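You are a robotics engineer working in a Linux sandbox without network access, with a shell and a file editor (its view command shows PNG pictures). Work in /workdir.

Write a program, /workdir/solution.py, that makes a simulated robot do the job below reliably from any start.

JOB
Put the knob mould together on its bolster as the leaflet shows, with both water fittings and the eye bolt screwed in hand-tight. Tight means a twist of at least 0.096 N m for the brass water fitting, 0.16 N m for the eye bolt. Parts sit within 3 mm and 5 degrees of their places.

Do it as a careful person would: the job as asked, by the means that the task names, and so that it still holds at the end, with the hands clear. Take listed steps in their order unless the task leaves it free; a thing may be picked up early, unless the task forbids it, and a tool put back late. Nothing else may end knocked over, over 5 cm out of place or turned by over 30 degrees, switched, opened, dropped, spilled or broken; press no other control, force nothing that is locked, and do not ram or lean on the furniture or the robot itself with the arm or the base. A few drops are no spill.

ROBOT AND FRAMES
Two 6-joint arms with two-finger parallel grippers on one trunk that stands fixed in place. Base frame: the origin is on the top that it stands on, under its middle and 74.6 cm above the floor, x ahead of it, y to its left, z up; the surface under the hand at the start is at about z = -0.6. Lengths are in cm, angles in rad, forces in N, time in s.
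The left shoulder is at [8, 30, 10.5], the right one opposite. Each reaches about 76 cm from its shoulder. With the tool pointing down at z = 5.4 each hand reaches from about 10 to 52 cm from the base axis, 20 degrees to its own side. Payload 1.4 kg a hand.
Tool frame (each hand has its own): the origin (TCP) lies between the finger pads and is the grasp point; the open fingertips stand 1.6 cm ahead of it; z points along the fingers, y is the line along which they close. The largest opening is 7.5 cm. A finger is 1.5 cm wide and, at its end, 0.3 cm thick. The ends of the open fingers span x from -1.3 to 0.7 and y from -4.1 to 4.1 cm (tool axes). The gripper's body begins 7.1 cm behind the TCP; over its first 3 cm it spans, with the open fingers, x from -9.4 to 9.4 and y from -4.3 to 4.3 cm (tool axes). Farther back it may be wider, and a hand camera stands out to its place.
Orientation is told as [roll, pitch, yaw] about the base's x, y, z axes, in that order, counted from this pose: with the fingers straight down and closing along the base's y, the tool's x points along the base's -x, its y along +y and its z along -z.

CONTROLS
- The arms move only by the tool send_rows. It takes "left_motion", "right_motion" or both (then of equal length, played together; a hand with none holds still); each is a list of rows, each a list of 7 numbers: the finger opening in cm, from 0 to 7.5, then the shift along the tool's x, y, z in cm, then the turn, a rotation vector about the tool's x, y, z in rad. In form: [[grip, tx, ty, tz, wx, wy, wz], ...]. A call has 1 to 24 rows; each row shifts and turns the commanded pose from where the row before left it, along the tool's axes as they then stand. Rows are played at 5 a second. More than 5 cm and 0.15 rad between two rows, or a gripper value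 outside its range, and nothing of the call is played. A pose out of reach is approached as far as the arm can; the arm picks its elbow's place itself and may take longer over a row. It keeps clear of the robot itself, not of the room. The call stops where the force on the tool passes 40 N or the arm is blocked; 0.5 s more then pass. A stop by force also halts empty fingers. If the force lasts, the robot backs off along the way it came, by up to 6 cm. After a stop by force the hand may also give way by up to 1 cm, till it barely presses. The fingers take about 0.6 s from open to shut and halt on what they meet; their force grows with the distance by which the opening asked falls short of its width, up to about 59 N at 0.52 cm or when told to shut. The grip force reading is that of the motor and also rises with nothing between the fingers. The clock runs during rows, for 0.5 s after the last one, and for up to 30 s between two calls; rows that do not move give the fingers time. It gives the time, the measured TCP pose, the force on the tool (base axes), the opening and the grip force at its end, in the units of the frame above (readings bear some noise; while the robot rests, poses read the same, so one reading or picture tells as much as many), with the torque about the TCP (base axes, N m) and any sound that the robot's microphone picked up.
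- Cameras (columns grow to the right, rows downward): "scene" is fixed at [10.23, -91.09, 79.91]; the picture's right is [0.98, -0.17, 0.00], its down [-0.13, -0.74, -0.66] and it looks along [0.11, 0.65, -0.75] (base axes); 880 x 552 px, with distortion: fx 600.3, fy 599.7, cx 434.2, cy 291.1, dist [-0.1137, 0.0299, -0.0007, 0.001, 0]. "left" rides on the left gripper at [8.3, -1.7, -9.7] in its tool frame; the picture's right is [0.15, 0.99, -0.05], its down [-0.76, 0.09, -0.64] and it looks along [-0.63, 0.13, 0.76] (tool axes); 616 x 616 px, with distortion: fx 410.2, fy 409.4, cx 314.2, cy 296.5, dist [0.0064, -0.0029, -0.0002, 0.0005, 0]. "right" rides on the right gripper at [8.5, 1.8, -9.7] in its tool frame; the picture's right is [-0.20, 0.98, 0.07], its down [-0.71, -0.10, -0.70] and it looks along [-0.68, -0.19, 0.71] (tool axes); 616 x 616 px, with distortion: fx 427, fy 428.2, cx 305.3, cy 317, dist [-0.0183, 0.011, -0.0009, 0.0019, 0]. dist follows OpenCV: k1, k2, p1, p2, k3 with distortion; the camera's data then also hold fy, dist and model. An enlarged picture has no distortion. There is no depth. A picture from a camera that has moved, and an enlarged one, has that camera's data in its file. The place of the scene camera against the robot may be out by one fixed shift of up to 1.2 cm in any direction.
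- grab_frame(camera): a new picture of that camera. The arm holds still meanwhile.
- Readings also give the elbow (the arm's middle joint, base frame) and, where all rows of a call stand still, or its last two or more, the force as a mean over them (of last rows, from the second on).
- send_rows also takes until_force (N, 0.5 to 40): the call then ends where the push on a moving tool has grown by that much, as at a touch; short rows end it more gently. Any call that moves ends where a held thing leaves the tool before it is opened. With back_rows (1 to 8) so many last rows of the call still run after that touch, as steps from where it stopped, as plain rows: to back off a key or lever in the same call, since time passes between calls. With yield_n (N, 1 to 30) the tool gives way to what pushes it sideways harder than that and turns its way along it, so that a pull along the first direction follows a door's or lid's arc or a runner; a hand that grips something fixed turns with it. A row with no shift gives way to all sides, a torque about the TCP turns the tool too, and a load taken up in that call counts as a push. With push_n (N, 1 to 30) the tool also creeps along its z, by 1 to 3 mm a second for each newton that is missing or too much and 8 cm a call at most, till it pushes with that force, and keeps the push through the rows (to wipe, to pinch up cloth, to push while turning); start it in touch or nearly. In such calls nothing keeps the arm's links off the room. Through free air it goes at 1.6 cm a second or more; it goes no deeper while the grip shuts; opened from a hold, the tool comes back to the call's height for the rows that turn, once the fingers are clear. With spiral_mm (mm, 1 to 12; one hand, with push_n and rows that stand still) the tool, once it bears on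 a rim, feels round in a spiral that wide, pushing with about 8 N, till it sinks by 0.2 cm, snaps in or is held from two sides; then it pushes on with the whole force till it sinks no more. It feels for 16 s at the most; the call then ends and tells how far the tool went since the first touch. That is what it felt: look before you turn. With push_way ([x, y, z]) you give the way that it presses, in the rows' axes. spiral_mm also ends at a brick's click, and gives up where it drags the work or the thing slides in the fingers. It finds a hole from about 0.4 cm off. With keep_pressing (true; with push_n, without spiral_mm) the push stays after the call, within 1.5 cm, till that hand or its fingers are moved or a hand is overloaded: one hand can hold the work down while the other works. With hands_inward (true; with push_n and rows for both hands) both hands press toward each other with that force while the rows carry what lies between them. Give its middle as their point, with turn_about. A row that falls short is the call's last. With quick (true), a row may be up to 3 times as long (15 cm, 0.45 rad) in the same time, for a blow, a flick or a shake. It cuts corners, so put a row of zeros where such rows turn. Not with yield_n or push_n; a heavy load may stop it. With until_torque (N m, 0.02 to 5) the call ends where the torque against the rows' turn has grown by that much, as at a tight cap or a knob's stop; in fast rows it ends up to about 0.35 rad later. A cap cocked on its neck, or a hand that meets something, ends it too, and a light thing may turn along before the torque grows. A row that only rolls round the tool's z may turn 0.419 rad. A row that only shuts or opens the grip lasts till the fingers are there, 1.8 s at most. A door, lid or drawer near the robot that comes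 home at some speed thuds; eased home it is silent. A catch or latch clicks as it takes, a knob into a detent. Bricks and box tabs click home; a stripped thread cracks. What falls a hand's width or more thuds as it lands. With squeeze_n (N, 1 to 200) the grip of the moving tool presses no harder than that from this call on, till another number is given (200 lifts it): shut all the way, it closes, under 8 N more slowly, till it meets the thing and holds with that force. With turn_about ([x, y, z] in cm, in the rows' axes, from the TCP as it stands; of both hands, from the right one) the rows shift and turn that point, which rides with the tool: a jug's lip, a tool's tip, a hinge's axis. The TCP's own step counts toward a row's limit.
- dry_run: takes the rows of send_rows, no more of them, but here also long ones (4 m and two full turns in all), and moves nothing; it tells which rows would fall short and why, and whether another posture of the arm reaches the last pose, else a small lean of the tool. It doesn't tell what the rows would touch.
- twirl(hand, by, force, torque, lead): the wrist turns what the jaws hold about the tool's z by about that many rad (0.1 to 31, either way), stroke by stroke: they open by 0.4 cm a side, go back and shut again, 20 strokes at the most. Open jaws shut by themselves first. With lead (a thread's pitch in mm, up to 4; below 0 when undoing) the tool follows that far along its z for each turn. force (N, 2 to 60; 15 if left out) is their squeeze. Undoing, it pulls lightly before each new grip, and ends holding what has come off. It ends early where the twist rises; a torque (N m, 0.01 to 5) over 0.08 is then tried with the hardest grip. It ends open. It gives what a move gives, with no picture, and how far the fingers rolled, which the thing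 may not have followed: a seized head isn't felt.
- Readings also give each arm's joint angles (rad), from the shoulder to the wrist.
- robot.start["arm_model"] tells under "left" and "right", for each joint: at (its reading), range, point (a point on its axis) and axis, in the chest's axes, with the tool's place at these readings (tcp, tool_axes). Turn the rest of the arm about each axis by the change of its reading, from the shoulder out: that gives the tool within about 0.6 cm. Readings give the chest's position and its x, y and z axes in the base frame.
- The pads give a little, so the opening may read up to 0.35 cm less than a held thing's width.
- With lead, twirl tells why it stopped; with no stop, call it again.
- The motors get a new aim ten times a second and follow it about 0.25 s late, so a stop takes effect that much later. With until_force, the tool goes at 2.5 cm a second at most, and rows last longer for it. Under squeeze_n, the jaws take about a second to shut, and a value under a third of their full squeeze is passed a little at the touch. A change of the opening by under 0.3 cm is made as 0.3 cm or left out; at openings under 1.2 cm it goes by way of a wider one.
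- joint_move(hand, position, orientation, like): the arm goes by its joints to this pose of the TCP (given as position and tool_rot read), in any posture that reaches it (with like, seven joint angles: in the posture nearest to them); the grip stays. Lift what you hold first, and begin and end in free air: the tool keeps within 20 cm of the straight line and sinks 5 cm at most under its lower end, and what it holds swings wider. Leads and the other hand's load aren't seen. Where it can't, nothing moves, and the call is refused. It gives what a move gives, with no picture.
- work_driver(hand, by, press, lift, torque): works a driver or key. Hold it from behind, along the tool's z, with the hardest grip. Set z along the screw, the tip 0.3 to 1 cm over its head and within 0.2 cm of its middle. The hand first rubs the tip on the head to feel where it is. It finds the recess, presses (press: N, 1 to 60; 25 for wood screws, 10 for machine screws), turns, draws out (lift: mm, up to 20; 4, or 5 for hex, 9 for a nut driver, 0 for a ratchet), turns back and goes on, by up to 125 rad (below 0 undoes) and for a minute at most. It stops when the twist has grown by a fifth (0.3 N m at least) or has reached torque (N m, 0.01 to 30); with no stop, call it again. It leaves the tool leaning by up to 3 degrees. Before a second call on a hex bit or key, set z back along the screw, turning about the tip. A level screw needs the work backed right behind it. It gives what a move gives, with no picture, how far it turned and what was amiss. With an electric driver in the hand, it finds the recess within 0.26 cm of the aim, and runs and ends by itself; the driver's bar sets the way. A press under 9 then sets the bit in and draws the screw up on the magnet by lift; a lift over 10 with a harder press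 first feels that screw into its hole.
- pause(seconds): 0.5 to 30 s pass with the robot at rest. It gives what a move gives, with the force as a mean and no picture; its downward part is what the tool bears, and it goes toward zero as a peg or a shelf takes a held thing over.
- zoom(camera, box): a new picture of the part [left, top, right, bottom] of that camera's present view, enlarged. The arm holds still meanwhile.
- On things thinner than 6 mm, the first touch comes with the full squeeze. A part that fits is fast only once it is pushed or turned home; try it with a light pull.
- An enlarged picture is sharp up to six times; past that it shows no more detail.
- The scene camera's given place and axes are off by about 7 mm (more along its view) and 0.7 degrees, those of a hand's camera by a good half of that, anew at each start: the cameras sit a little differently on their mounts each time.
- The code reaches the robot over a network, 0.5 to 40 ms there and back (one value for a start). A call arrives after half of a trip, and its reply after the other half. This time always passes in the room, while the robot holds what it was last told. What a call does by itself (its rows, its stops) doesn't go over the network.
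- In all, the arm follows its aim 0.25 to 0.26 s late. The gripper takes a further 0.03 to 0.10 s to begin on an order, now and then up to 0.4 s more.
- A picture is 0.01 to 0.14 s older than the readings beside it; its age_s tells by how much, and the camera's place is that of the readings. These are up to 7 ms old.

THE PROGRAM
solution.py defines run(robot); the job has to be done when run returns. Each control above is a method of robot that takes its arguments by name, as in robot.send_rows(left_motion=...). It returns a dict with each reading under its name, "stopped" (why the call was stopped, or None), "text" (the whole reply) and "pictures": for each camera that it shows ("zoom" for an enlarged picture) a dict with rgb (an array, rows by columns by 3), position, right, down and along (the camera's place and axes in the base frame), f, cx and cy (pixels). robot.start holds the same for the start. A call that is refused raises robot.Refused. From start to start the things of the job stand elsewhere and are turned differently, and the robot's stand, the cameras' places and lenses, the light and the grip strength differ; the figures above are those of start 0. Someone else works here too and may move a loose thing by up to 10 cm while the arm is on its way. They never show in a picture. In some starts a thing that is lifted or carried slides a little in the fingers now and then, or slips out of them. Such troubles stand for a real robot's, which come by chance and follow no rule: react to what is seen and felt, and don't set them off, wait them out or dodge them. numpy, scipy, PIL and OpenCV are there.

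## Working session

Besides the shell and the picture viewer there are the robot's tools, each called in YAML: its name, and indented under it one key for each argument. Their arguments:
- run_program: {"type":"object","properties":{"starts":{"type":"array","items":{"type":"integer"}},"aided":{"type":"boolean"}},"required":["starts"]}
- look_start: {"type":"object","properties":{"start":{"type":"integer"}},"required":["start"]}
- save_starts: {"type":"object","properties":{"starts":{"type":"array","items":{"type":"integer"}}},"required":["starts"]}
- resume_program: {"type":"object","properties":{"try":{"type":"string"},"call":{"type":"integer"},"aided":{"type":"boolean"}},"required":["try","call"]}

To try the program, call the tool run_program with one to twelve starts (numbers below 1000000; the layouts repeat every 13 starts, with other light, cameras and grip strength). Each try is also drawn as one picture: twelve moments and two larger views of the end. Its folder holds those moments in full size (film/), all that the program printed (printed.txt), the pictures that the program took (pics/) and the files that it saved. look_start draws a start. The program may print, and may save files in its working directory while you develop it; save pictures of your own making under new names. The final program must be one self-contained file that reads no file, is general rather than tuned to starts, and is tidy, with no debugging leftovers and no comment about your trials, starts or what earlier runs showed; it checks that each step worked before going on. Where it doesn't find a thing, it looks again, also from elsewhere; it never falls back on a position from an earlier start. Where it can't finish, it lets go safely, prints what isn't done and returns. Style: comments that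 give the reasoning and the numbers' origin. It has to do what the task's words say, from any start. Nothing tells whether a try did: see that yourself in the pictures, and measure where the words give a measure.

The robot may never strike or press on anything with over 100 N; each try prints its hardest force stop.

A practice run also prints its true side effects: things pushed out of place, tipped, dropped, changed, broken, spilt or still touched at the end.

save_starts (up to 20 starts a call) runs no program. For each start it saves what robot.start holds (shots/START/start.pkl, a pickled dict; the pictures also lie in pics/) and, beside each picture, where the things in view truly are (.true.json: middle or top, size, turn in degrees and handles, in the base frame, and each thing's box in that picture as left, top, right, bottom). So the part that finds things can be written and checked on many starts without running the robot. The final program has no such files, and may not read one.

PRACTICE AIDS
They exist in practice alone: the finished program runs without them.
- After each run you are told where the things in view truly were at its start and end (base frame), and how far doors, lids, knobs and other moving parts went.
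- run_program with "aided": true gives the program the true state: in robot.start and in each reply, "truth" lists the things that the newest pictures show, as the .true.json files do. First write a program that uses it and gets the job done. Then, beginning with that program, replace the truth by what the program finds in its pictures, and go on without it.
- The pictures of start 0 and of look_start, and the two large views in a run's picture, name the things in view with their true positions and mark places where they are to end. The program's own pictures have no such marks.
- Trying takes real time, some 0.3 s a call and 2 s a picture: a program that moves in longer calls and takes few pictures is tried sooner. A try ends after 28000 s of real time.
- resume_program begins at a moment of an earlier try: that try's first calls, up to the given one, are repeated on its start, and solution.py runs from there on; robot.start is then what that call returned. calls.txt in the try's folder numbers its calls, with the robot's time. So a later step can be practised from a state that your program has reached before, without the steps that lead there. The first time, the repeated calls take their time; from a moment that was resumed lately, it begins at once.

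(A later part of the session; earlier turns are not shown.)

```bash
    def back_off(self, part):
        """After trouble: keeps hold of a load that would fall, else gets the hand clear."""
        arm = self.arm
        if self.load and arm.opening > 0.3:
            self.follow()
            if self.bench.started(part):
                self.let_go()
            return
        if self.load:
            part.pose, part.lost, self.load = arm.tool @ self.held, True, None
        arm.fingers(max(arm.opening + 0.9, 2 * part.girth + 1))
        arm.rise(max(0, self.bench.table + 11 - arm.aimed[2, 3]))
        arm.fingers(WIDE)

    # ---- one step of the leaflet

    def mount(self, part):
        """Goes on from wherever the part is, till the camera shows it seated."""
        bench, failed = self.bench, []
        for tries in range(7):
            try:
                if part.lost:
                    bench.locate(part)
                    part.lost = False
                if not self.load:
                    self.take(part, failed)
                if not bench.started(part):
                    self.lift(part, tries)
                    self.regard()
                    cost, seat = self.seat_for(part, self.held, self.arm.opening)
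                    if cost == np.inf:      # the wrist cannot turn that far: take it the other way round
                        self.set_down()
                        continue
                    self.start(part, seat)
                if part.twist:
                    self.screw(part)
                else:
                    self.push_home(part)
                self.let_go()
                part.lost = not bench.gauge_in_seat(part)
                if not part.lost and bench.proud(part) < 0.2:
                    bench.take_in(part)
                    return
            except Trouble as trouble:
                print(f"The {part.name}: {trouble}.")
                self.back_off(part)
        raise Trouble(f"the {part.name} could not be seated")

    def withdraw(self):
        arm = self.arm
        if self.load:
            self.set_down()
        bearing = self.kin.bearing(arm.tool[:3, 3])
        arm.rise(max(0, 13 - arm.aimed[2, 3]), 1.5)
        arm.swing(arm.within_reach(hand_at(self.kin.polar(20, bearing, 16), bearing)))


def run(robot):
    job = Job(robot)
    try:
        job.bench.survey()
        for part in job.bench.parts:
            job.mount(part)
        print("The mould is put together.")
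    except (Trouble, robot.Refused) as trouble:
        print(f"Stopped: {trouble}.  Not done:", ", ".join(part.name for part in job.bench.parts if not part.done))
    try:
        job.withdraw()
    except (Trouble, robot.Refused) as trouble:
        print(f"The hand could not be drawn back: {trouble}.")
E
sed -i 's/^        self.done = False$/        self.lost = False                       # it has left the place where it was last known to be\n        self.done = False/' src/20_parts.py
cd dev; cat > d3.py <<'E'
from d0 import *
import time
KEY=lambda n:{'IN':'brass','OUT':'brass'}.get(n.split()[0],n.split()[0])
_rec=Bench.recognise; REC=[]
def rec(s,th,*a):
    r=_rec(s,th,*a); REC.append((th,*r)); return r
Bench.recognise=rec
Bench.locate=lambda s,t:print('LOCATE',t.name,end=' ')
def report(be,TR):
    for p in be.holders+be.parts:
        if p.pose is None: continue
        if p in be.holders: T=[t for n,t in TR if any(KEY(q.name) in n for q in p.parts)]; t=at(*np.mean([t[:3,3] for t in T],0),yaw_of(T[0]))
        else: t=min([t for n,t in TR if KEY(p.name) in n],key=lambda t:norm(t[:2,3]-p.pose[:2,3]))
        d=norm(t[:2,3]-p.pose[:2,3]); y=abs(wrap(yaw_of(t)-yaw_of(p.pose),p.period))*(p.period>.5)
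        R=[r for r in REC if r[0] is p]
        print('%s %.0f/%.0f%s'%(p.name[:5],100*max(r[2] for r in R),100*max([r[2] for r in R if norm(r[1][:2,3]-p.pose[:2,3])>1],default=0),' WRONG %.1f %.2f'%(d,y) if d>.6 or y>.12 else ''),end=', ')
def mapim(be):
    im=np.zeros((MAP*MAP,3),np.uint8); im[be.mat]=(0,130,0); im[be.covered]=(0,0,160); im=im.reshape(MAP,MAP,3)
    for P,c in((be.obstacles(),(255,255,255)),(be.strangers,(0,160,255))):
        ij=np.clip(np.round(P[:,:2]-be.kin.foot+60).astype(int),0,MAP-1); im[ij[:,0],ij[:,1]]=c
    return cv2.resize(im[:45:-1,::-1],None,fx=3,fy=3,interpolation=0)
if __name__=='__main__':
  for a in sys.argv[1:]:
    t0=time.time()
    if '_' in a:
        r=Replay(a); be=Bench(Arm(r)); be.survey(); b=[t for t in r.start['truth'] if t['name']=='mould bolster'][0]
        X=be.bolster@inv(at(*b['centre'][:2],b['foot_top_z'][1],b['yaw']*DEG)); TR=[(t['name'],X@at(*t['centre'][:2],t['foot_top_z'][0],t['yaw']*DEG)) for d in r.L[:36] for t in d.get('truth') or []]
    else:
        K,V,B,s,TR=dataset(int(a)); be=Bench(type('A',(),dict(kin=K))); be.views=V; be.scale=s; be.table=B[2,3]-3.5*s; be.mould=Thing('b',bolster_shape(),s,360); be.mould.pose=B
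        be.parts,be.holders=make_kit(s); be.cells[:,2]=be.table; be.find_parts()
    print(a,'%.0fs'%(time.time()-t0),end=' '); report(be,TR); print(flush=True); cv2.imwrite(f'/workdir/v/map_{a}.png',mapim(be))
E
export OMP_NUM_THREADS=1; (python d3.py 014_start0 014_start1 013_start10 2 13 6 > /tmp/a.txt 2>&1 &  python d3.py 014_start3 014_start5 7 11 12 17 > /tmp/b.txt 2>&1; wait); cat /tmp/a.txt /tmp/b.txt; cd ..; python mont.py v/a.png 4 1 v/map_*.png
```

```text
Traceback (most recent call last):
  File "/workdir/dev/d3.py", line 26, in <module>
    r=Replay(a); be=Bench(Arm(r)); be.survey(); b=[t for t in r.start['truth'] if t['name']=='mould bolster'][0]
                                   ~~~~~~~~~^^
  File "/workdir/src/60_bench.py", line 52, in survey
    self.calibrate()
    ~~~~~~~~~~~~~~^^
  File "/workdir/src/60_bench.py", line 72, in calibrate
    arm.swing(target)
    ~~~~~~~~~^^^^^^^^
  File "/workdir/src/50_arm.py", line 100, in swing
    self.play(np.linspace(self.aim, end, count + 1)[1:])
    ~~~~~~~~~^^^^^^^^^^^^^^^^^^^^^^^^^^^^^^^^^^^^^^^^^^^
  File "/workdir/src/50_arm.py", line 52, in play
    raise Trouble(stopped)
lib.Trouble: out of reach
LOCATE sprue bush 014_start3 28s squar 89/27, long  55/24, IN wa 43/33 WRONG 0.2 0.50, OUT w 33/0 WRONG 0.1 0.50, eye b 64/15, round 50/16, oblon 59/19, thick 45/0, thin  42/17, cavit 52/18, locat 65/20, 
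LOCATE thick pillar LOCATE IN water fitting LOCATE OUT water fitting LOCATE sprue bush 014_start5 29s squar 74/14, long  55/46, eye b 57/14, round 61/26, oblon 64/20, thin  31/18, cavit 49/15, locat 66/19, 
LOCATE sprue bush 7 27s squar 87/29, long  66/25, IN wa 61/58, OUT w 58/0, eye b 62/18, round 63/22, oblon 45/35, thick 48/0, thin  52/25, cavit 47/23, locat 79/16, 
LOCATE sprue bush 11 32s squar 80/36, long  51/32, IN wa 46/40 WRONG 0.3 0.44, OUT w 40/0 WRONG 0.4 0.50, eye b 70/15, round 70/15, oblon 70/22, thick 52/0, thin  51/20, cavit 52/19, locat 81/18, 
LOCATE sprue bush 12 33s squar 85/46, long  53/36, IN wa 64/60, OUT w 60/0, eye b 72/17, round 69/16, oblon 72/21, thick 47/0, thin  54/22, cavit 55/23, locat 79/21 WRONG 0.6 0.00, 
LOCATE sprue bush 17 29s squar 84/24, long  34/26, IN wa 42/37 WRONG 0.1 0.51, OUT w 37/0 WRONG 0.1 0.52, eye b 63/16, round 49/19, oblon 55/20, thick 50/0, thin  48/18, cavit 52/22, locat 70/12, 
```

View /workdir/v/a.png

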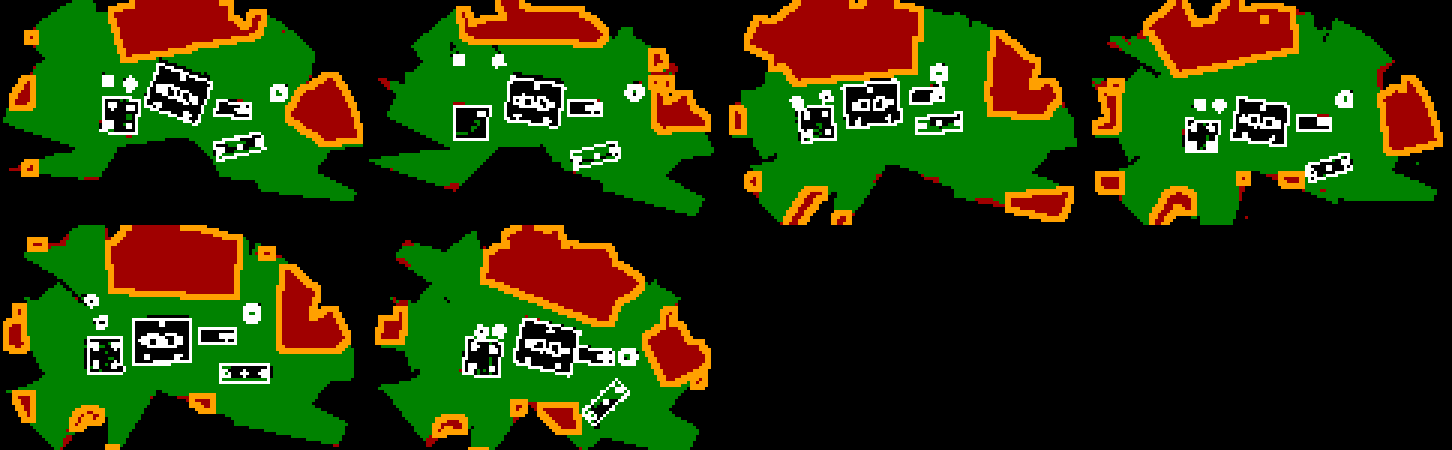

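```bash
cd /workdir; wc -l src/*.py; cat src/00_head.py src/10_shape.py src/20_parts.py
```

```text
   97 src/00_head.py
  122 src/10_shape.py
  171 src/20_parts.py
  201 src/30_view.py
   72 src/40_kin.py
  134 src/50_arm.py
  296 src/60_bench.py
  340 src/70_job.py
 1433 total
"""Assembles the knob mould on its bolster, with the right arm.

Lengths are in cm, angles in rad.  A "pose" is a 4 x 4 matrix.
"""
import cv2
import numpy as np
from scipy.optimize import least_squares
from scipy.spatial import ConvexHull
from scipy.spatial.transform import Rotation

PI = np.pi
DEG = PI / 180


class Trouble(Exception):
    """A step did not work out."""


# ------------------------------------------------------------------------------------- poses

DOWN = np.diag([-1.0, 1.0, -1.0, 1.0])      # the tool's axes at roll = pitch = yaw = 0


def pose(place=(0, 0, 0), turn=(0, 0, 0)):
    """The pose with this origin and this rotation vector."""
    out = np.eye(4)
    out[:3, :3] = cv2.Rodrigues(np.array(turn, float))[0]
    out[:3, 3] = place
    return out


def at(x=0.0, y=0.0, z=0.0, yaw=0.0):
    return pose((x, y, z), (0, 0, yaw))


def raised(frame, height):
    return at(z=height) @ frame


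def from_six(six):
    return pose(six[:3], six[3:])


def to_six(frame):
    return np.r_[frame[:3, 3], Rotation.from_matrix(frame[:3, :3]).as_rotvec()]


def inv(frame):
    out = np.eye(4)
    out[:3, :3] = frame[:3, :3].T
    out[:3, 3] = -frame[:3, 3] @ frame[:3, :3]
    return out


def carry(frame, points):
    return np.asarray(points, float) @ frame[:3, :3].T + frame[:3, 3]


def gap(start, end):
    """Shift and rotation vector, both in the outer axes, that take start to end."""
    turn = Rotation.from_matrix(end[:3, :3] @ start[:3, :3].T).as_rotvec()
    return np.r_[end[:3, 3] - start[:3, 3], turn]


def nudged(frame, six):
    """The inverse of gap: frame, shifted and turned about its own origin in the outer axes."""
    out = pose(turn=six[3:]) @ frame
    out[:3, 3] = frame[:3, 3] + six[:3]
    return out


def wrap(angle, period=2 * PI):
    return (angle + period / 2) % period - period / 2


def yaw_of(frame):
    return np.arctan2(-frame[0, 1], frame[1, 1])


def tilt_of(frame):
    return np.arccos(np.clip(frame[2, 2], -1, 1))


def norm(vectors):
    return np.linalg.norm(vectors, axis=-1)


def unit(vectors):
    return vectors / np.maximum(norm(vectors), 1e-9)[..., None]


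def square(count, pitch):
    """A level grid of count by count points about the origin."""
    ticks = (np.arange(count) - (count - 1) / 2) * pitch
    return np.array([(x, y, 0) for x in ticks for y in ticks])


# ------------------------------------------------------------------------------------ shapes

class Shape:
    """A rigid thing as the camera sees it: points on its edges, and convex blocks that hide.

    A row of edges holds a point, the edge's direction, the normals of the two faces that meet
    there, whether it is a crease (else it shows only as an outline) and its block's number.
    """

    def __init__(self):
        self.edges = np.zeros((0, 14))
        self.blocks = []            # the face planes of each block
        self.corners = []           # the corner points of each block

    def block(self, points):
        hull = ConvexHull(np.reshape(points, (-1, 3)))
        self.blocks.append(np.unique(hull.equations.round(4), axis=0))
        self.corners.append(hull.points[hull.vertices])
        return self

    def lines(self, start, end, left, right, crease, step=0.25):
        """Adds straight edges to the last block, with a point every step."""
        crease = np.broadcast_to(crease, np.shape(start)[:-1]).ravel()
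        start, end, left, right = (np.broadcast_to(a, np.shape(start)).reshape(-1, 3)
                                   for a in (start, end, left, right))
        count = np.maximum(1, np.round(norm(end - start) / step + 0.013)).astype(int)
        i = np.repeat(np.arange(len(count)), count)
        share = np.concatenate([(np.arange(n) + 0.5) / n for n in count])[:, None]
        rows = np.c_[start[i] + share * (end - start)[i], unit(end - start)[i], left[i], right[i],
                     crease[i], np.full(len(i), len(self.blocks) - 1)]
        self.edges = np.vstack([self.edges, rows])
        return self

    def skin(self, loops, before, after, step=0.25):
        """Adds the edges of a surface spanned over loops; before and after are the normals of
        the faces that lie beyond its first and last loop."""
        loops = np.array(loops, float)
        onward = np.roll(loops, -1, axis=1)
        faces = unit(np.cross(onward[:-1] - loops[:-1], loops[1:] - loops[:-1]))
        ends = [np.broadcast_to(n, loops[:1].shape) for n in (before, after)]
        sides = np.concatenate([ends[0], faces, ends[1]])
        self.lines(loops, onward, sides[:-1], sides[1:], True, step)
        if len(faces):
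            previous = np.roll(faces, 1, axis=1)
            long = norm(loops[1:] - loops[:-1]) > 0.25
            if long.any():
                self.lines(loops[:-1][long], loops[1:][long], faces[long], previous[long],
                           (faces * previous).sum(-1)[long] < np.cos(35 * DEG), step)
        return self

    def solid(self, *loops, step=0.25):
        """A convex block, from its loops from the bottom up."""
        return self.block(loops).skin(loops, (0, 0, -1), (0, 0, 1), step)

    def hole(self, mouth, throat):
        """A chamfered hole in the top of the last block."""
        inward = unit(np.cross((0, 0, 1), np.roll(throat, -1, axis=0) - throat))
        return self.skin([mouth, throat], (0, 0, 1), inward)

    def mark(self, loop):
        """An outline drawn on the top of the last block."""
        return self.skin([loop], (0, 0, 1), (0, 0, 1))

    def turned(self, *profile, sides=32):
        """A convex block of revolution, from its (radius, height) pairs."""
        return self.solid(*(disc(radius, z, sides=sides) for radius, z in profile), step=0.18)

    def add(self, other, frame=np.eye(4), scale=1.0):
        """Takes in another shape, scaled and then set at that pose."""
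        edges = other.edges.copy()
        edges[:, :3] = carry(frame, scale * edges[:, :3])
        edges[:, 3:12] = (edges[:, 3:12].reshape(-1, 3) @ frame[:3, :3].T).reshape(-1, 9)
        edges[:, 13] += len(self.blocks)
        self.edges = np.vstack([self.edges, edges])
        for corners in other.corners:
            self.block(carry(frame, scale * corners))
        return self

    def hides(self, points, eye, own=None, margin=0.0):
        """Which points have a block, grown by margin, between them and the eye."""
        hidden = np.zeros(len(points), bool)
        rays = eye - points
        for number, (planes, corners) in enumerate(zip(self.blocks, self.corners)):
            middle = corners.mean(0)
            near = norm(np.cross(middle - points, unit(rays))) < norm(corners - middle).max() + margin
            near &= ~hidden if own is None else ~hidden & (own != number)
            if near.any():
                outside = points[near] @ planes[:, :3].T + planes[:, 3] - margin
                closing = rays[near] @ planes[:, :3].T
                cross = -outside / np.where(closing == 0, 1e-9, closing)
                enter = np.where(closing < 0, cross, 0).max(1)
                leave = np.where(closing >= 0, cross, 1).min(1)
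                hidden[near] = np.maximum(enter, 0) < np.minimum(leave, 1)
        return hidden

    def distance(self, points):
        """About how far the nearest of these points is from the shape; below 0 inside it."""
        return min((points @ planes[:, :3].T + planes[:, 3]).max(1).min(initial=99) for planes in self.blocks)

    def seen_from(self, eye):
        """Points and directions of the edges that show from there."""
        edges = self.edges
        rays = eye - edges[:, :3]
        left, right = (edges[:, 6:9] * rays).sum(1) > 0, (edges[:, 9:12] * rays).sum(1) > 0
        edges = edges[np.where(edges[:, 12] > 0, left | right, left != right)]
        return edges[~self.hides(edges[:, :3], eye, edges[:, 13], -0.01), :6]


def disc(radius, z, x=0.0, y=0.0, sides=32):
    angle = np.arange(sides) * 2 * PI / sides
    return np.c_[x + radius * np.cos(angle), y + radius * np.sin(angle), np.full(sides, z)]


def oblong(half_x, half_y, z, x=0.0, y=0.0):
    return np.array([[x + i * half_x, y + j * half_y, z] for i, j in ((1, -1), (1, 1), (-1, 1), (-1, -1))])


def rounded(half_x, half_y, radius, z):
    angle = (np.arange(12) % 3 / 2 + np.arange(12) // 3 - 1) * PI / 2
    corners = np.repeat(oblong(half_x - radius, half_y - radius, z), 3, axis=0)
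    return corners + radius * np.c_[np.cos(angle), np.sin(angle), np.zeros(12)]


# ------------------------------------------------------------------------------------- parts
# The measures are taken from the cameras' pictures of the parts.  The whole kit is some percent
# larger or smaller from start to start; Bench.calibrate finds by how much.

BOLSTER_HEIGHT = 3.5
TIP = 1.457                         # the fingertips stand this far ahead of the TCP


def bolster_shape():
    """Origin in the middle of the top, x towards the OUT port, y towards the eye bolt's hole."""
    shape = Shape().solid(rounded(9, 7, 0.4, -BOLSTER_HEIGHT), rounded(9, 7, 0.4, -0.1),
                          rounded(8.9, 6.9, 0.3, 0), step=0.4)
    shape.edges = shape.edges[shape.edges[:, 2] > -0.11]    # the dark foot has no sure outline
    for x in (-2.5, 2.5):
        shape.hole(oblong(1.62, 1.62, 0, x), oblong(1.52, 1.52, -0.1, x))
    for x, y, radius in ((-5.8, 0, 0.81), (5.8, 0, 0.66), (-5, -5.2, 0.515), (5, -5.2, 0.515), (0, 5.2, 0.415)):
        shape.hole(disc(radius + 0.1, 0, x, y, 24), disc(radius, -0.1, x, y, 24))
    return shape


def holder_shape(half_x, half_y, height):
    return Shape().solid(rounded(half_x, half_y, 0.3, 0), rounded(half_x, half_y, 0.3, height))


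def plate_shape():
    shape = Shape().solid(rounded(7.5, 2.75, 0.35, 0), rounded(7.5, 2.75, 0.35, 2.73),
                          rounded(7.43, 2.68, 0.28, 2.8), step=0.4)
    for x, radius in ((-5.8, 0.815), (5.8, 0.66), (0, 0.515)):
        shape.hole(disc(radius + 0.08, 2.8, x, 0, 24), disc(radius, 2.72, x, 0, 24))
    return shape


def core_shape(round_top):
    shape = Shape().solid(oblong(1.35, 1.35, 0), oblong(1.5, 1.5, 0.15), oblong(1.5, 1.5, 2.2), step=0.18)
    if round_top:
        return shape.turned((1.3, 2.2), (1.25, 3.6), (1.1, 3.8), sides=12)
    return shape.solid(oblong(0.75, 1.3, 2.2), oblong(0.75, 1.3, 3.6), oblong(0.6, 1.15, 3.8), step=0.18)


def pillar_shape(radius, length):
    shank = [(radius, z) for z in (0.12, 3.2, 3.29, 3.9, 3.99, 4.6, 4.69, length - 1.0)]      # with its grooves
    return Shape().turned((radius - 0.12, 0), *shank, (radius - 0.223, length))


def fitting_shape():
    shape = Shape().turned((0.42, 0), (0.5, 0.08), (0.5, 0.9)).turned((0.98, 0.9), (0.98, 2.0), sides=6)
    return shape.turned(*((0.47, z) for z in (2.0, 2.57, 2.77, 3.28)), (0.35, 3.4)).mark(disc(0.29, 3.41))


def eye_bolt_shape():
    shape = Shape().turned((0.3, 0), (0.4, 0.1), (0.4, 1.3)).turned((1.0, 1.3), (1.0, 1.7))
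    tube = -np.arange(16) * PI / 8
    section = np.c_[1.4 + 0.4 * np.cos(tube), 0.4 * np.sin(tube), np.zeros(16)]
    loops = [carry(pose((0, 0, 3.5), (0, -angle, 0)), section) for angle in np.linspace(0, 2 * PI, 25)]
    for start, end in zip(loops, loops[1:]):
        faces = unit(np.cross(np.roll(start, -1, axis=0) - start, end - start))
        shape.block([start, end]).lines(start, end, faces, np.roll(faces, 1, axis=0), False)
    return shape


def bush_shape():
    shape = Shape().turned((0.41, 0), (0.5, 0.09), (0.5, 2.7))
    return shape.turned((1.4, 2.7), (1.4, 4.15), (1.25, 4.3)).mark(disc(0.71, 4.3))


def ring_shape():
    return Shape().turned((2.6, 0), (2.6, 1.3), sides=48).hole(disc(1.55, 1.3), disc(1.43, 1.18))


def finger_outline(opening):
    """The fingers' outline as the hand's camera sees it, in the tool's frame."""
    outline = np.array([(-4.67, 0.21, -3.2), (-2.47, 0.05, -0.8), (-0.49, -0.015, 1.405), (0.673, 0, TIP),
                        (0.673, 0.28, TIP), (0.665, 0.77, -1.25), (0.665, 1.58, -3.2)]) + (0, opening / 2, 0)
    shape = Shape()
    for points in (outline, outline * (1, -1, 1)):
        for start, end, step in zip(points, points[1:], (0.15, 0.15, 0.1, 0.03, 0.1, 0.15)):
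            shape.lines(start[None], end[None], (1, 0, 0), (1, 0, 0), True, step)
    return shape


def hand_shape(opening):
    """The fingers and the gripper's body, in the tool's frame."""
    levels = [[(x, opening / 2 + y, z) for x in (0.7, back) for y in (0, thickness)]
              for back, thickness, z in ((-0.55, 0.3, 1.5), (-2.9, 0.8, -1.25), (-7, 2.7, -5.6))]
    shape = Shape()
    for finger in (np.array(levels), np.array(levels) * (1, -1, 1)):
        shape.block(finger[:2]).block(finger[1:])
    return shape.block([oblong(5.2, 6.5, z, -4.2) for z in (-5.5, -9)])


def hand_bulk(opening):
    """All of the hand that may run into something: with the finger rails and the camera."""
    shape = hand_shape(opening).block([oblong(9.4, 4.3, z) for z in (-7.1, -12)])
    return shape.block([oblong(3, 3, z, 9, 1.8) for z in (-7.5, -13)])


class Thing:
    """Something that is sought on the bench.  It looks the same every period degrees."""

    def __init__(self, name, shape, scale, period):
        self.name = name
        self.shape = Shape().add(shape, scale=scale)
        self.period = period * DEG
        corners = np.vstack(self.shape.corners)
        self.corners = corners[ConvexHull(corners).vertices]
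        self.height = corners[:, 2].max()
        self.middle = np.array([0, 0, (self.height + corners[:, 2].min()) / 2])
        self.radius = norm(corners - self.middle).max()
        self.girth = norm(corners[:, :2]).max()
        self.twin = None            # another thing that it could be taken for
        self.pose = None


class Holder(Thing):
    def __init__(self, name, scale, size, period, slots, parts):
        super().__init__(name, holder_shape(*size), scale, period)
        self.slots = scale * np.array(slots)
        self.parts = parts          # those that stand in it, in any order


class Part(Thing):
    """One part of the mould.  Its origin is the middle of its foot."""

    def __init__(self, name, shape, scale, period, seat, tips, grips,
                 entry=0.0, bite=0.5, push=0.6, twist=0.0, stands=0.0):
        super().__init__(name, shape, scale, period)
        self.seat = scale * np.array(seat)      # its place, in the bolster's frame
        self.tips = scale * tips                # the fingertips' height over its foot, when held
        self.grips = [(yaw * DEG, scale * width) for yaw, width in grips]
        self.depth = scale * (entry - seat[2])  # how far above its seat it meets the mould
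        self.bite = bite                        # sunk in by so much, it stays there by itself
        self.push = push                        # how far the command may lead it to get it started
        self.twist = twist                      # N m that make it tight, if it has a thread
        self.stands = scale * stands            # its foot's height over the table, in its holder
        self.turns = np.arange(0, 360, ROUND if twist else period) * DEG    # the ways round that fit
        self.lost = False                       # it has left the place where it was last known to be
        self.done = False


ROUND = 20                          # the steps, in degrees, in which round things are turned


def every(step, width, first=0):
    """Grips all round a part: their yaw in its frame, and the width that the fingers meet."""
    return [(yaw, width) for yaw in range(first, 360, step)]


def make_kit(scale):
    """The parts in the order of the leaflet's steps 2 to 8 (step 1 is the bolster), and the holders."""
    fittings = [Part(f"{port} water fitting", fitting_shape(), scale, 60, (x, -5.2, -0.85), 1.2, every(60, 1.7),
                     bite=0.17, twist=0.096, stands=0.7) for port, x in (("IN", -5), ("OUT", 5))]
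    eye_bolt = Part("eye bolt", eye_bolt_shape(), scale, 180, (0, 5.2, -1.25), 2.2, every(180, 0.8),
                    bite=0.17, twist=0.16, stands=1.85)
    cores = [Part("round core", core_shape(True), scale, 90, (-2.5, 0, -2.2), 2.65, every(30, 2.5, 15)),
             Part("oblong core", core_shape(False), scale, 180, (2.5, 0, -2.2), 2.65,
                  every(180, 2.6) + every(180, 1.5, 90))]
    pillars = [Part(f"{kind} pillar", pillar_shape(radius, length), scale, ROUND, (x, 0, -2.15), 2.8,
                    every(ROUND, 2 * radius), stands=0.3)
               for kind, radius, length, x in (("thick", 0.8, 6.4, -5.8), ("thin", 0.65, 5.7, 5.8))]
    plate = Part("cavity plate", plate_shape(), scale, 360, (0, 0, 0), 1.0, every(180, 5.5), entry=4.25, bite=1.3)
    bush = Part("sprue bush", bush_shape(), scale, ROUND, (0, 0, 0.1), 3.15, every(ROUND, 2.8),
                entry=2.8, push=2.5, stands=0.4)        # a press fit from the hole's mouth on
    ring = Part("locating ring", ring_shape(), scale, ROUND, (0, 0, 2.8), 0.4, every(ROUND, 5.2), entry=4.4)
    for first, second in (cores, pillars):
        first.twin, second.twin = second, first
    holders = [Holder("square holder", scale, (5.5, 5.5, 1.6), 90, square(2, 6), pillars + fittings),
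               Holder("long holder", scale, (5.5, 2.3, 3.1), 180, [(-2.8, 0, 0), (2.8, 0, 0)], [bush, eye_bolt])]
    return fittings + [eye_bolt] + cores + pillars + [plate, bush, ring], holders
```

```bash
cd /workdir; cat src/30_view.py
```

```text
# ---------------------------------------------------------------------------------- pictures

class View:
    """A picture with its lens, and the pose (eye) from which it was taken."""

    def __init__(self, picture, eye, hand=()):
        # The slight blur takes the edge off the cameras' grain.
        self.image = cv2.GaussianBlur(picture["rgb"].astype(np.float32), (0, 0), 0.6)
        self.size = np.array(self.image.shape[1::-1])
        self.focal = np.array([picture["f"], picture.get("fy", picture["f"])])
        self.centre = np.array([picture["cx"], picture["cy"]])
        self.dist = np.array(picture.get("dist", np.zeros(5)), float)
        self.eye = eye
        self.hand = list(hand)      # (shape, pose in the camera's frame) of what rides along
        self.fields = {}

    def project(self, points):
        local = carry(inv(self.eye), points)
        depth = np.maximum(local[..., 2], 0.1)
        x, y = local[..., 0] / depth, local[..., 1] / depth
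        k1, k2, p1, p2, k3 = self.dist
        r = np.minimum(x * x + y * y, 2.0)
        bent = [x * k + 2 * p1 * x * y + p2 * (r + 2 * x * x), y * k + p1 * (r + 2 * y * y) + 2 * p2 * x * y]
        return np.stack(bent, -1) * self.focal + self.centre

    def inside(self, pixels):
        return ((pixels > 3) & (pixels < self.size - 4)).all(-1)

    def pixels_per_cm(self, point):
        return self.focal[0] / max(carry(inv(self.eye), point)[2], 3.0)

    def shows(self, points, others=()):
        """Which points lie in the picture, hidden neither by the hand nor by the other things."""
        clear = self.inside(self.project(points))
        for shape, frame in [(s, self.eye @ f) for s, f in self.hand] + list(others):
            back = inv(frame)
            clear[clear] = ~shape.hides(carry(back, points[clear]), carry(back, self.eye[:3, 3]), margin=0.08)
        return clear

    def edges_of(self, shape, frame, others=()):
        edges = shape.seen_from(carry(inv(frame), self.eye[:3, 3]))
        return edges[self.shows(carry(frame, edges[:, :3]), others)]

    def across(self, edges, frame):
        """Where these edge points fall in the picture, and the direction across each edge."""
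        pixels = self.project(carry(frame, edges[:, :3]))
        along = unit(self.project(carry(frame, edges[:, :3] + 0.01 * edges[:, 3:])) - pixels)
        return pixels, along[:, ::-1] * (1, -1)

    def nearest_edges(self, pixels, normals, reach):
        """How far along each normal the picture has an edge, and how clear it is (0 to 1)."""
        span = np.ceil(reach) + 1.5
        steps = np.arange(-span, span + 0.01, 0.5)
        profile = 0
        for aside in (-1.5, 0.0, 1.5):
            line = pixels + aside * normals[:, ::-1] * (1, -1)
            spots = (line[:, None] + steps[None, :, None] * normals[:, None]).astype(np.float32)
            profile = profile + cv2.remap(self.image, spots[..., 0], spots[..., 1], cv2.INTER_CUBIC,
                                          borderMode=cv2.BORDER_REPLICATE) / 3
        slope = np.sqrt(((profile[:, 2:] - profile[:, :-2]) ** 2).mean(-1))
        a, b, c = slope[:, :-2], slope[:, 1:-1], slope[:, 2:]
        steps = steps[2:-2]
        # Grain makes slopes of up to 2 grey levels a pixel; one of 10 is a plain edge.
        merit = np.where((b >= a) & (b > c) & (b > 2.0), np.sqrt(b) * np.exp(-(steps / reach) ** 2), 0)
        pick = np.arange(len(merit)), merit.argmax(1)
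        a, b, c, found = a[pick], b[pick], c[pick], merit[pick] > 0
        offset = steps[pick[1]] + 0.25 * (a - c) / np.minimum(a - 2 * b + c, -1e-6)
        return np.where(found, offset, 0), np.where(found, np.clip((b - 1.5) / 8.5, 0, 1), 0)

    def edge_field(self, blur):
        """The picture's edges, smeared out by about blur pixels, as complex numbers up to 1.

        Their angle is twice the edge's normal, as an edge may be dark on either side."""
        level = round(2 * np.log2(max(blur, 1)))
        if level not in self.fields:
            blur = 2 ** (level / 2)
            gx, gy = (cv2.Sobel(self.image, -1, *order, ksize=5, scale=1 / 128) for order in ((1, 0), (0, 1)))
            field = np.dstack([(gx * gx - gy * gy).mean(-1), (2 * gx * gy).mean(-1)])
            field /= norm(field)[..., None] + 2.5 ** 2      # every edge well above the grain counts the same
            field = cv2.GaussianBlur(field, (0, 0), blur) * np.float32(np.hypot(1, 0.6 * blur))
            field /= np.maximum(norm(field), 1)[..., None]
            self.fields[level] = field[..., 0] + 1j * field[..., 1]
        return self.fields[level]

    def likeness(self, edges, frame, shifts, slop):
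        """How well the picture shows these edges, within slop cm, for each shift of their pose."""
        edges = edges[::len(edges) // 100 + 1]
        normals = self.across(edges, frame)[1] @ (1, -1j)
        pixels = self.project(carry(frame, edges[:, :3]) + shifts[:, None])
        column, row = np.clip(pixels.round(), 0, self.size - 1).astype(int).T
        field = self.edge_field(slop * self.pixels_per_cm(frame[:3, 3]))
        return ((field[row, column].T * normals ** 2).real * self.inside(pixels)).sum(1) / max(len(edges), 1)

    def on_mat(self, points):
        """Which points show the green of the bench's mat, under any of the cameras' colour casts."""
        column, row = np.clip(self.project(points).round(), 0, self.size - 1).astype(int).T
        red, green, blue = self.image[row, column].T
        return (green > 1.2 * red) & (green > 0.95 * blue)


TINY = 1e-4
TINY_STEPS = [from_six(step) for step in TINY * np.eye(6)]


def fit(views, shape, guess, spread, reach, others=()):
    """Lays a shape's edges on those in the pictures.

    spread: how far the guess may be off, as six numbers in the shape's own axes.
    reach: how far (cm) from the guess the edges are sought at first; it then shrinks to a pixel,
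    or to the third of a millimetre to which the shapes are known.
    Gives the pose, the share of the visible edge points that found an edge, and their number.
    """
    frame, stiffness = guess, 1 / np.maximum(spread, 1e-5) ** 2
    finest = max(0.035, 1.3 / max(view.pixels_per_cm(guess[:3, 3]) for view in views))
    rounds = max(0, int(np.ceil(np.log(reach / finest) / np.log(1.5))))
    seen_at, share, count = None, 0.0, 0
    for span in [reach] + [reach / 1.5 ** n for n in range(rounds)] + [finest] * 3:
        if seen_at is None or norm(gap(seen_at, frame) * (1, 1, 1, 4, 4, 4)) > 0.1:
            seen_at, seen = frame, [view.edges_of(shape, frame, others) for view in views]
        count = sum(len(edges) for edges in seen)
        if count < 12:
            return frame, 0.0, count
        slopes, offsets, clarity, widths = [], [], [], []
        for view, edges in zip(views, seen):
            if len(edges):
                pixels, normals = view.across(edges, frame)
                width = max(1.3, span * view.pixels_per_cm(frame[:3, 3]))
                offset, clear = view.nearest_edges(pixels, normals, width)
                moved = np.array([carry(frame @ step, edges[:, :3]) for step in TINY_STEPS])
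                slopes.append(((view.project(moved) - pixels) * normals).sum(-1).T / TINY)
                offsets.append(offset)
                clarity.append(clear)
                widths.append(np.full(len(edges), width))
        slopes, offsets, clarity, widths = (np.concatenate(a) for a in (slopes, offsets, clarity, widths))
        strayed, step = to_six(inv(guess) @ frame), np.zeros(6)
        for _ in range(5):          # reweighted least squares, so that foreign edges drop out
            agree = clarity / (1 + ((offsets - slopes @ step) / (0.45 * widths)) ** 2) ** 2
            weighted = slopes.T * agree / widths ** 2
            step = np.linalg.solve(weighted @ slopes + np.diag(stiffness), weighted @ offsets - stiffness * strayed)
        frame, share = frame @ from_six(step), agree.mean()
    return frame, share, count


def best(fits):
    """The fit that explains the most edges."""
    return max(fits, key=lambda found: found[1] * np.sqrt(found[2]))


def track(view, shape, guess, shifts, spread, others=()):
    """As fit, for a shape that may also stand at any of these shifts from the guess."""
    scores = view.likeness(view.edges_of(shape, guess, others), guess, shifts, 0.1)
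    starts = [np.zeros(3)]
    for _ in range(3):
        scores[norm(shifts - starts[-1]) < 0.25] = -1
        starts.append(shifts[scores.argmax()])
    return best(fit([view], shape, at(*start) @ guess, spread, 0.25, others) for start in starts)


def top_view(view, z, middle, half, cell):
    """The picture redrawn as a map of the level plane at height z, and where that map is valid."""
    ticks = np.arange(-half, half + cell / 2, cell)
    x, y = np.meshgrid(middle[0] + ticks, middle[1] + ticks)
    points = np.stack([x, y, np.full_like(x, z)], -1)
    pixels = view.project(points).astype(np.float32)
    valid = view.shows(points[::2, ::2].reshape(-1, 3)).reshape(points[::2, ::2].shape[:2])
    valid = cv2.erode(cv2.resize(valid.astype(np.uint8), x.shape), np.ones((3, 3))) > 0
    smooth = cv2.GaussianBlur(view.image, (0, 0), 1.2)
    return cv2.remap(smooth, pixels[..., 0], pixels[..., 1], cv2.INTER_LINEAR), valid, points


def outline_matches(view, shape, z, yaws, count):
    """The best few level poses at height z for a flat-topped shape, by its top edges' directions."""
    cell = 0.25
    middle = view.eye[:2, 3] + 14 * unit(view.eye[:2, 2])
    image, valid, points = top_view(view, z, middle, 24, cell)
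    gx, gy = cv2.Sobel(image, -1, 1, 0), cv2.Sobel(image, -1, 0, 1)
    # Doubled angles, as an edge may be dark on either side; every plain edge counts the same.
    field = np.array([(gx * gx - gy * gy).mean(-1), (2 * gx * gy).mean(-1)])
    field *= valid / (np.hypot(*field) + 30.0 ** 2)
    field = [cv2.GaussianBlur(layer, (0, 0), 1.0) for layer in field]
    edges = shape.edges[(np.abs(shape.edges[:, 2]) < 0.01) & (np.abs(shape.edges[:, 5]) < 0.01)]
    half = int(norm(edges[:, :2]).max() / cell) + 2
    scores = []
    for yaw in yaws:
        spots = np.round(carry(at(yaw=yaw), edges[:, :3])[:, :2] / cell).astype(int) + half
        angle = 2 * (np.arctan2(edges[:, 4], edges[:, 3]) + yaw) + PI
        score = 0
        for layer, part in zip(field, (np.cos(angle), np.sin(angle))):
            kernel = np.zeros((2 * half + 1,) * 2, np.float32)
            np.add.at(kernel, (spots[:, 1], spots[:, 0]), part)
            score = score + cv2.filter2D(layer, -1, kernel, borderType=cv2.BORDER_CONSTANT)
        scores.append(score)
    scores, found = np.array(scores), []
    for _ in range(count):
        k, row, column = np.unravel_index(scores.argmax(), scores.shape)
        found.append(at(*points[row, column], yaws[k]))
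        scores[max(k - 3, 0):k + 4, max(row - 5, 0):row + 6, max(column - 5, 0):column + 6] = -np.inf
    return found
```

```bash
cd /workdir; cat src/40_kin.py src/50_arm.py
```

```text
# -------------------------------------------------------------------------------- kinematics

JOINTS = [0, 1, 3, 4, 5, 6]         # the third of the seven listed joints is fixed


class Kinematics:
    """The arm as its motors read it, and as it truly stands.

    The two differ by a zero error in each joint, a small shift of the hand and a tilt of the arm's
    foot.  These 6 + 6 + 2 errors are found anew at each start (Bench.calibrate).
    """

    def __init__(self, start):
        model = start["arm_model"]["right"]
        chest = np.array([0, 0, start["chest position"][2]])
        self.zero = np.array(model["at"])[JOINTS]
        self.limits = np.array(model["range"])[JOINTS]
        self.points = np.array(model["point"])[JOINTS] + chest
        self.axes = unit(np.array(model["axis"])[JOINTS])
        self.tool = pose(np.array(model["tcp"]) + chest,
                         Rotation.from_matrix(np.array(model["tool_axes"]).T).as_rotvec())
        self.foot = self.points[0, :2]
        self.middle = np.array([0.2, 0.1, 1.8, 1.2, PI / 2, 0.0])   # hand down, at half reach
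        self.errors = np.zeros(14)

    def forward(self, joints, true=True):
        return self.chain(joints, true)[0]

    def chain(self, joints, true):
        """The tool's pose, and how it moves with each joint."""
        errors = self.errors * true
        frame, axes, points = pose(turn=(*errors[12:], 0)), [], []
        for axis, point, angle in zip(self.axes, self.points, joints + errors[:6] - self.zero):
            axes.append(frame[:3, :3] @ axis)
            points.append(carry(frame, point))
            link = pose(turn=axis * angle)
            link[:3, 3] = point - link[:3, :3] @ point
            frame = frame @ link
        frame = frame @ self.tool @ from_six(errors[6:12])
        return frame, np.c_[np.cross(axes, frame[:3, 3] - np.array(points)), axes].T

    def bearing(self, point):
        return np.arctan2(point[1] - self.foot[1], point[0] - self.foot[0])

    def polar(self, radius, bearing, z):
        return np.r_[self.foot + radius * np.array([np.cos(bearing), np.sin(bearing)]), z]

    def inverse(self, frame, true=True, near=None):
        """The joints for this tool pose, or None beyond the arm's length."""
        if near is None:
            bearing = self.bearing(frame[:3, 3])
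            near = np.r_[bearing, self.middle[1:5], wrap(bearing - yaw_of(frame))]
        joints = np.array(near, float)
        for _ in range(25):
            now, slopes = self.chain(joints, true)
            miss = gap(now, frame)
            if np.abs(miss).max() < 1e-4:
                return joints
            step = np.linalg.lstsq(slopes, miss, rcond=1e-6)[0]
            joints += step * min(1, 0.4 / np.abs(step).max())
        return None

    def slack(self, joints):
        """How far the joints are from the nearest end of a range."""
        if joints is None:
            return -1.0
        return min((joints - self.limits[:, 0]).min(), (self.limits[:, 1] - joints).min())

    def reaches(self, frame, slack=0.03):
        return self.slack(self.inverse(frame)) > slack


# --------------------------------------------------------------------------------------- arm

WIDE = 7.5                          # the fingers' largest opening
MOST_LEAD = np.array([0.8, 0.8, 1.2, 0.04, 0.04, 0.04])     # friction and load hold the tool back by less


def camera_pose(picture):
    axes = np.array([picture["right"], picture["down"], picture["along"]]).T
    return pose(picture["position"], Rotation.from_matrix(axes).as_rotvec())


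class Arm:
    """The right arm with its camera.  All poses are true ones, as far as Kinematics knows them."""

    def __init__(self, robot):
        self.robot = robot
        self.kin = Kinematics(robot.start)
        self.note(robot.start)
        self.aim = self.joints      # the commanded joints; the soft arm trails them
        self.grip = WIDE
        self.lens = View(robot.start["pictures"]["right"], np.eye(4))
        self.told_mount = inv(self.kin.forward(self.joints, False)) @ camera_pose(robot.start["pictures"]["right"])
        self.mount = self.told_mount

    def note(self, reply):
        read = pose(reply["right_position"], Rotation.from_euler("xyz", reply["right_tool_rot"]).as_rotvec()) @ DOWN
        coarse = np.array(reply["right_joint angles"])[JOINTS]
        fine = self.kin.inverse(read, False, coarse)        # the pose is told with more digits
        self.joints = coarse if fine is None else fine
        self.opening, self.squeeze = reply["right_opening"], reply["right_gripper_force"]
        self.force, self.torque = np.array(reply["right_force"]), np.array(reply["right_torque"])

    @property
    def tool(self):
        return self.kin.forward(self.joints)

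    @property
    def aimed(self):
        return self.kin.forward(self.aim)

    def play(self, path, **options):
        """Sends the arm through a list of joint angles, a row each.  Tells whether a torque ended it."""
        for first in range(0, len(path), 24):
            piece = list(path[first:first + 24])
            frames = [self.kin.forward(joints, False) for joints in [self.aim] + piece]
            rows = [[float(self.grip), *to_six(inv(a) @ b).tolist()] for a, b in zip(frames, frames[1:])]
            reply = self.robot.send_rows(right_motion=rows, **options)
            self.note(reply)
            stopped = reply["stopped"] or ("out of reach" if "out of reach" in reply["text"] else None)
            self.aim = self.joints if stopped else piece[-1]        # a stop resets the command
            if stopped and "torque" not in stopped:
                raise Trouble(stopped)
            if stopped:
                return True
        return False

    def wait(self, seconds):
        self.note(self.robot.pause(seconds=seconds))

    def within_reach(self, frame):
        """That pose, leant outward as far as the wrist needs to get there."""
        bearing = self.kin.bearing(frame[:3, 3])
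        for lean in np.arange(0, 1.0, 0.05):
            leant = nudged(frame, np.r_[0, 0, 0, lean * np.sin(bearing), -lean * np.cos(bearing), 0])
            if self.kin.reaches(leant, 0.01):
                return leant
        raise Trouble("the arm does not reach there")

    def solve(self, frames):
        path = [self.aim]
        for frame in frames:
            path.append(self.kin.inverse(frame, near=path[-1]))
            if self.kin.slack(path[-1]) < 0:
                raise Trouble("the arm does not reach there")
        return path[1:]

    def slide(self, target, step=1.5):
        """Takes the command there in a straight line, by at most step a row."""
        start = self.aimed
        way = gap(start, target)
        count = int(max(norm(way[:3]) / step, norm(way[3:]) / 0.12)) + 1
        self.play(self.solve([nudged(start, way * (n + 1) / count) for n in range(count)]))

    def rise(self, height, step=0.7):
        self.slide(self.within_reach(raised(self.aimed, height)), step)

    def roll(self, angle, **options):
        """Turns the last joint alone, clockwise as seen from above."""
        end = self.aim + (0, 0, 0, 0, 0, angle)
        return self.play(np.linspace(self.aim, end, int(abs(angle) / 0.12) + 2)[1:], **options)

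    def swing(self, target):
        """Takes the command there by the joints, which makes an arc round the arm's foot."""
        end = self.kin.inverse(target)
        if self.kin.slack(end) < 0:
            raise Trouble("the arm does not reach there")
        frames = [self.kin.forward(joints) for joints in np.linspace(self.aim, end, 9)]
        ways = np.array([gap(a, b) for a, b in zip(frames, frames[1:])])
        count = int(8 * max(norm(ways[:, :3]).max() / 3.0, norm(ways[:, 3:]).max() / 0.13)) + 1
        self.play(np.linspace(self.aim, end, count + 1)[1:])

    def settle(self, target, within=0.04, tries=7):
        """Moves the command on till the tool itself is there: the joints stick and trail it.
        Tells whether it got there; else something is in its way."""
        for _ in range(tries):
            miss = gap(self.tool, target)
            if norm(miss[:2]) < within and abs(miss[2]) < 1.5 * within and norm(miss[3:]) < 0.2 * within:
                break
            lead = np.clip(gap(target, self.aimed) + 0.9 * miss, -MOST_LEAD, MOST_LEAD)
            self.slide(nudged(target, lead))
        return norm(gap(self.tool, target)[:3]) < 0.35

    def fingers(self, opening, **options):
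        self.grip = min(opening, WIDE)
        self.play([self.aim] * 2, **options)

    def look(self, around=None, radius=0.0):
        """A picture of the hand's camera; with around, an enlarged one of the ball about that point."""
        if around is None:
            picture = self.robot.grab_frame(camera="right")["pictures"]["right"]
        else:
            self.lens.eye = self.tool @ self.mount
            half = np.clip(radius * self.lens.pixels_per_cm(around), 55, self.lens.size.min() / 2)
            middle = np.clip(self.lens.project(around), half, self.lens.size - half)
            box = np.r_[middle - half, middle + half].astype(int).tolist()
            picture = self.robot.zoom(camera="right", box=box)["pictures"]["zoom"]
        joints = self.kin.inverse(camera_pose(picture) @ inv(self.told_mount), False, self.joints)
        self.joints = self.joints if joints is None else joints
        view = View(picture, self.tool @ self.mount, [(hand_shape(self.opening), inv(self.mount))])
        view.joints = self.joints
        return view
```

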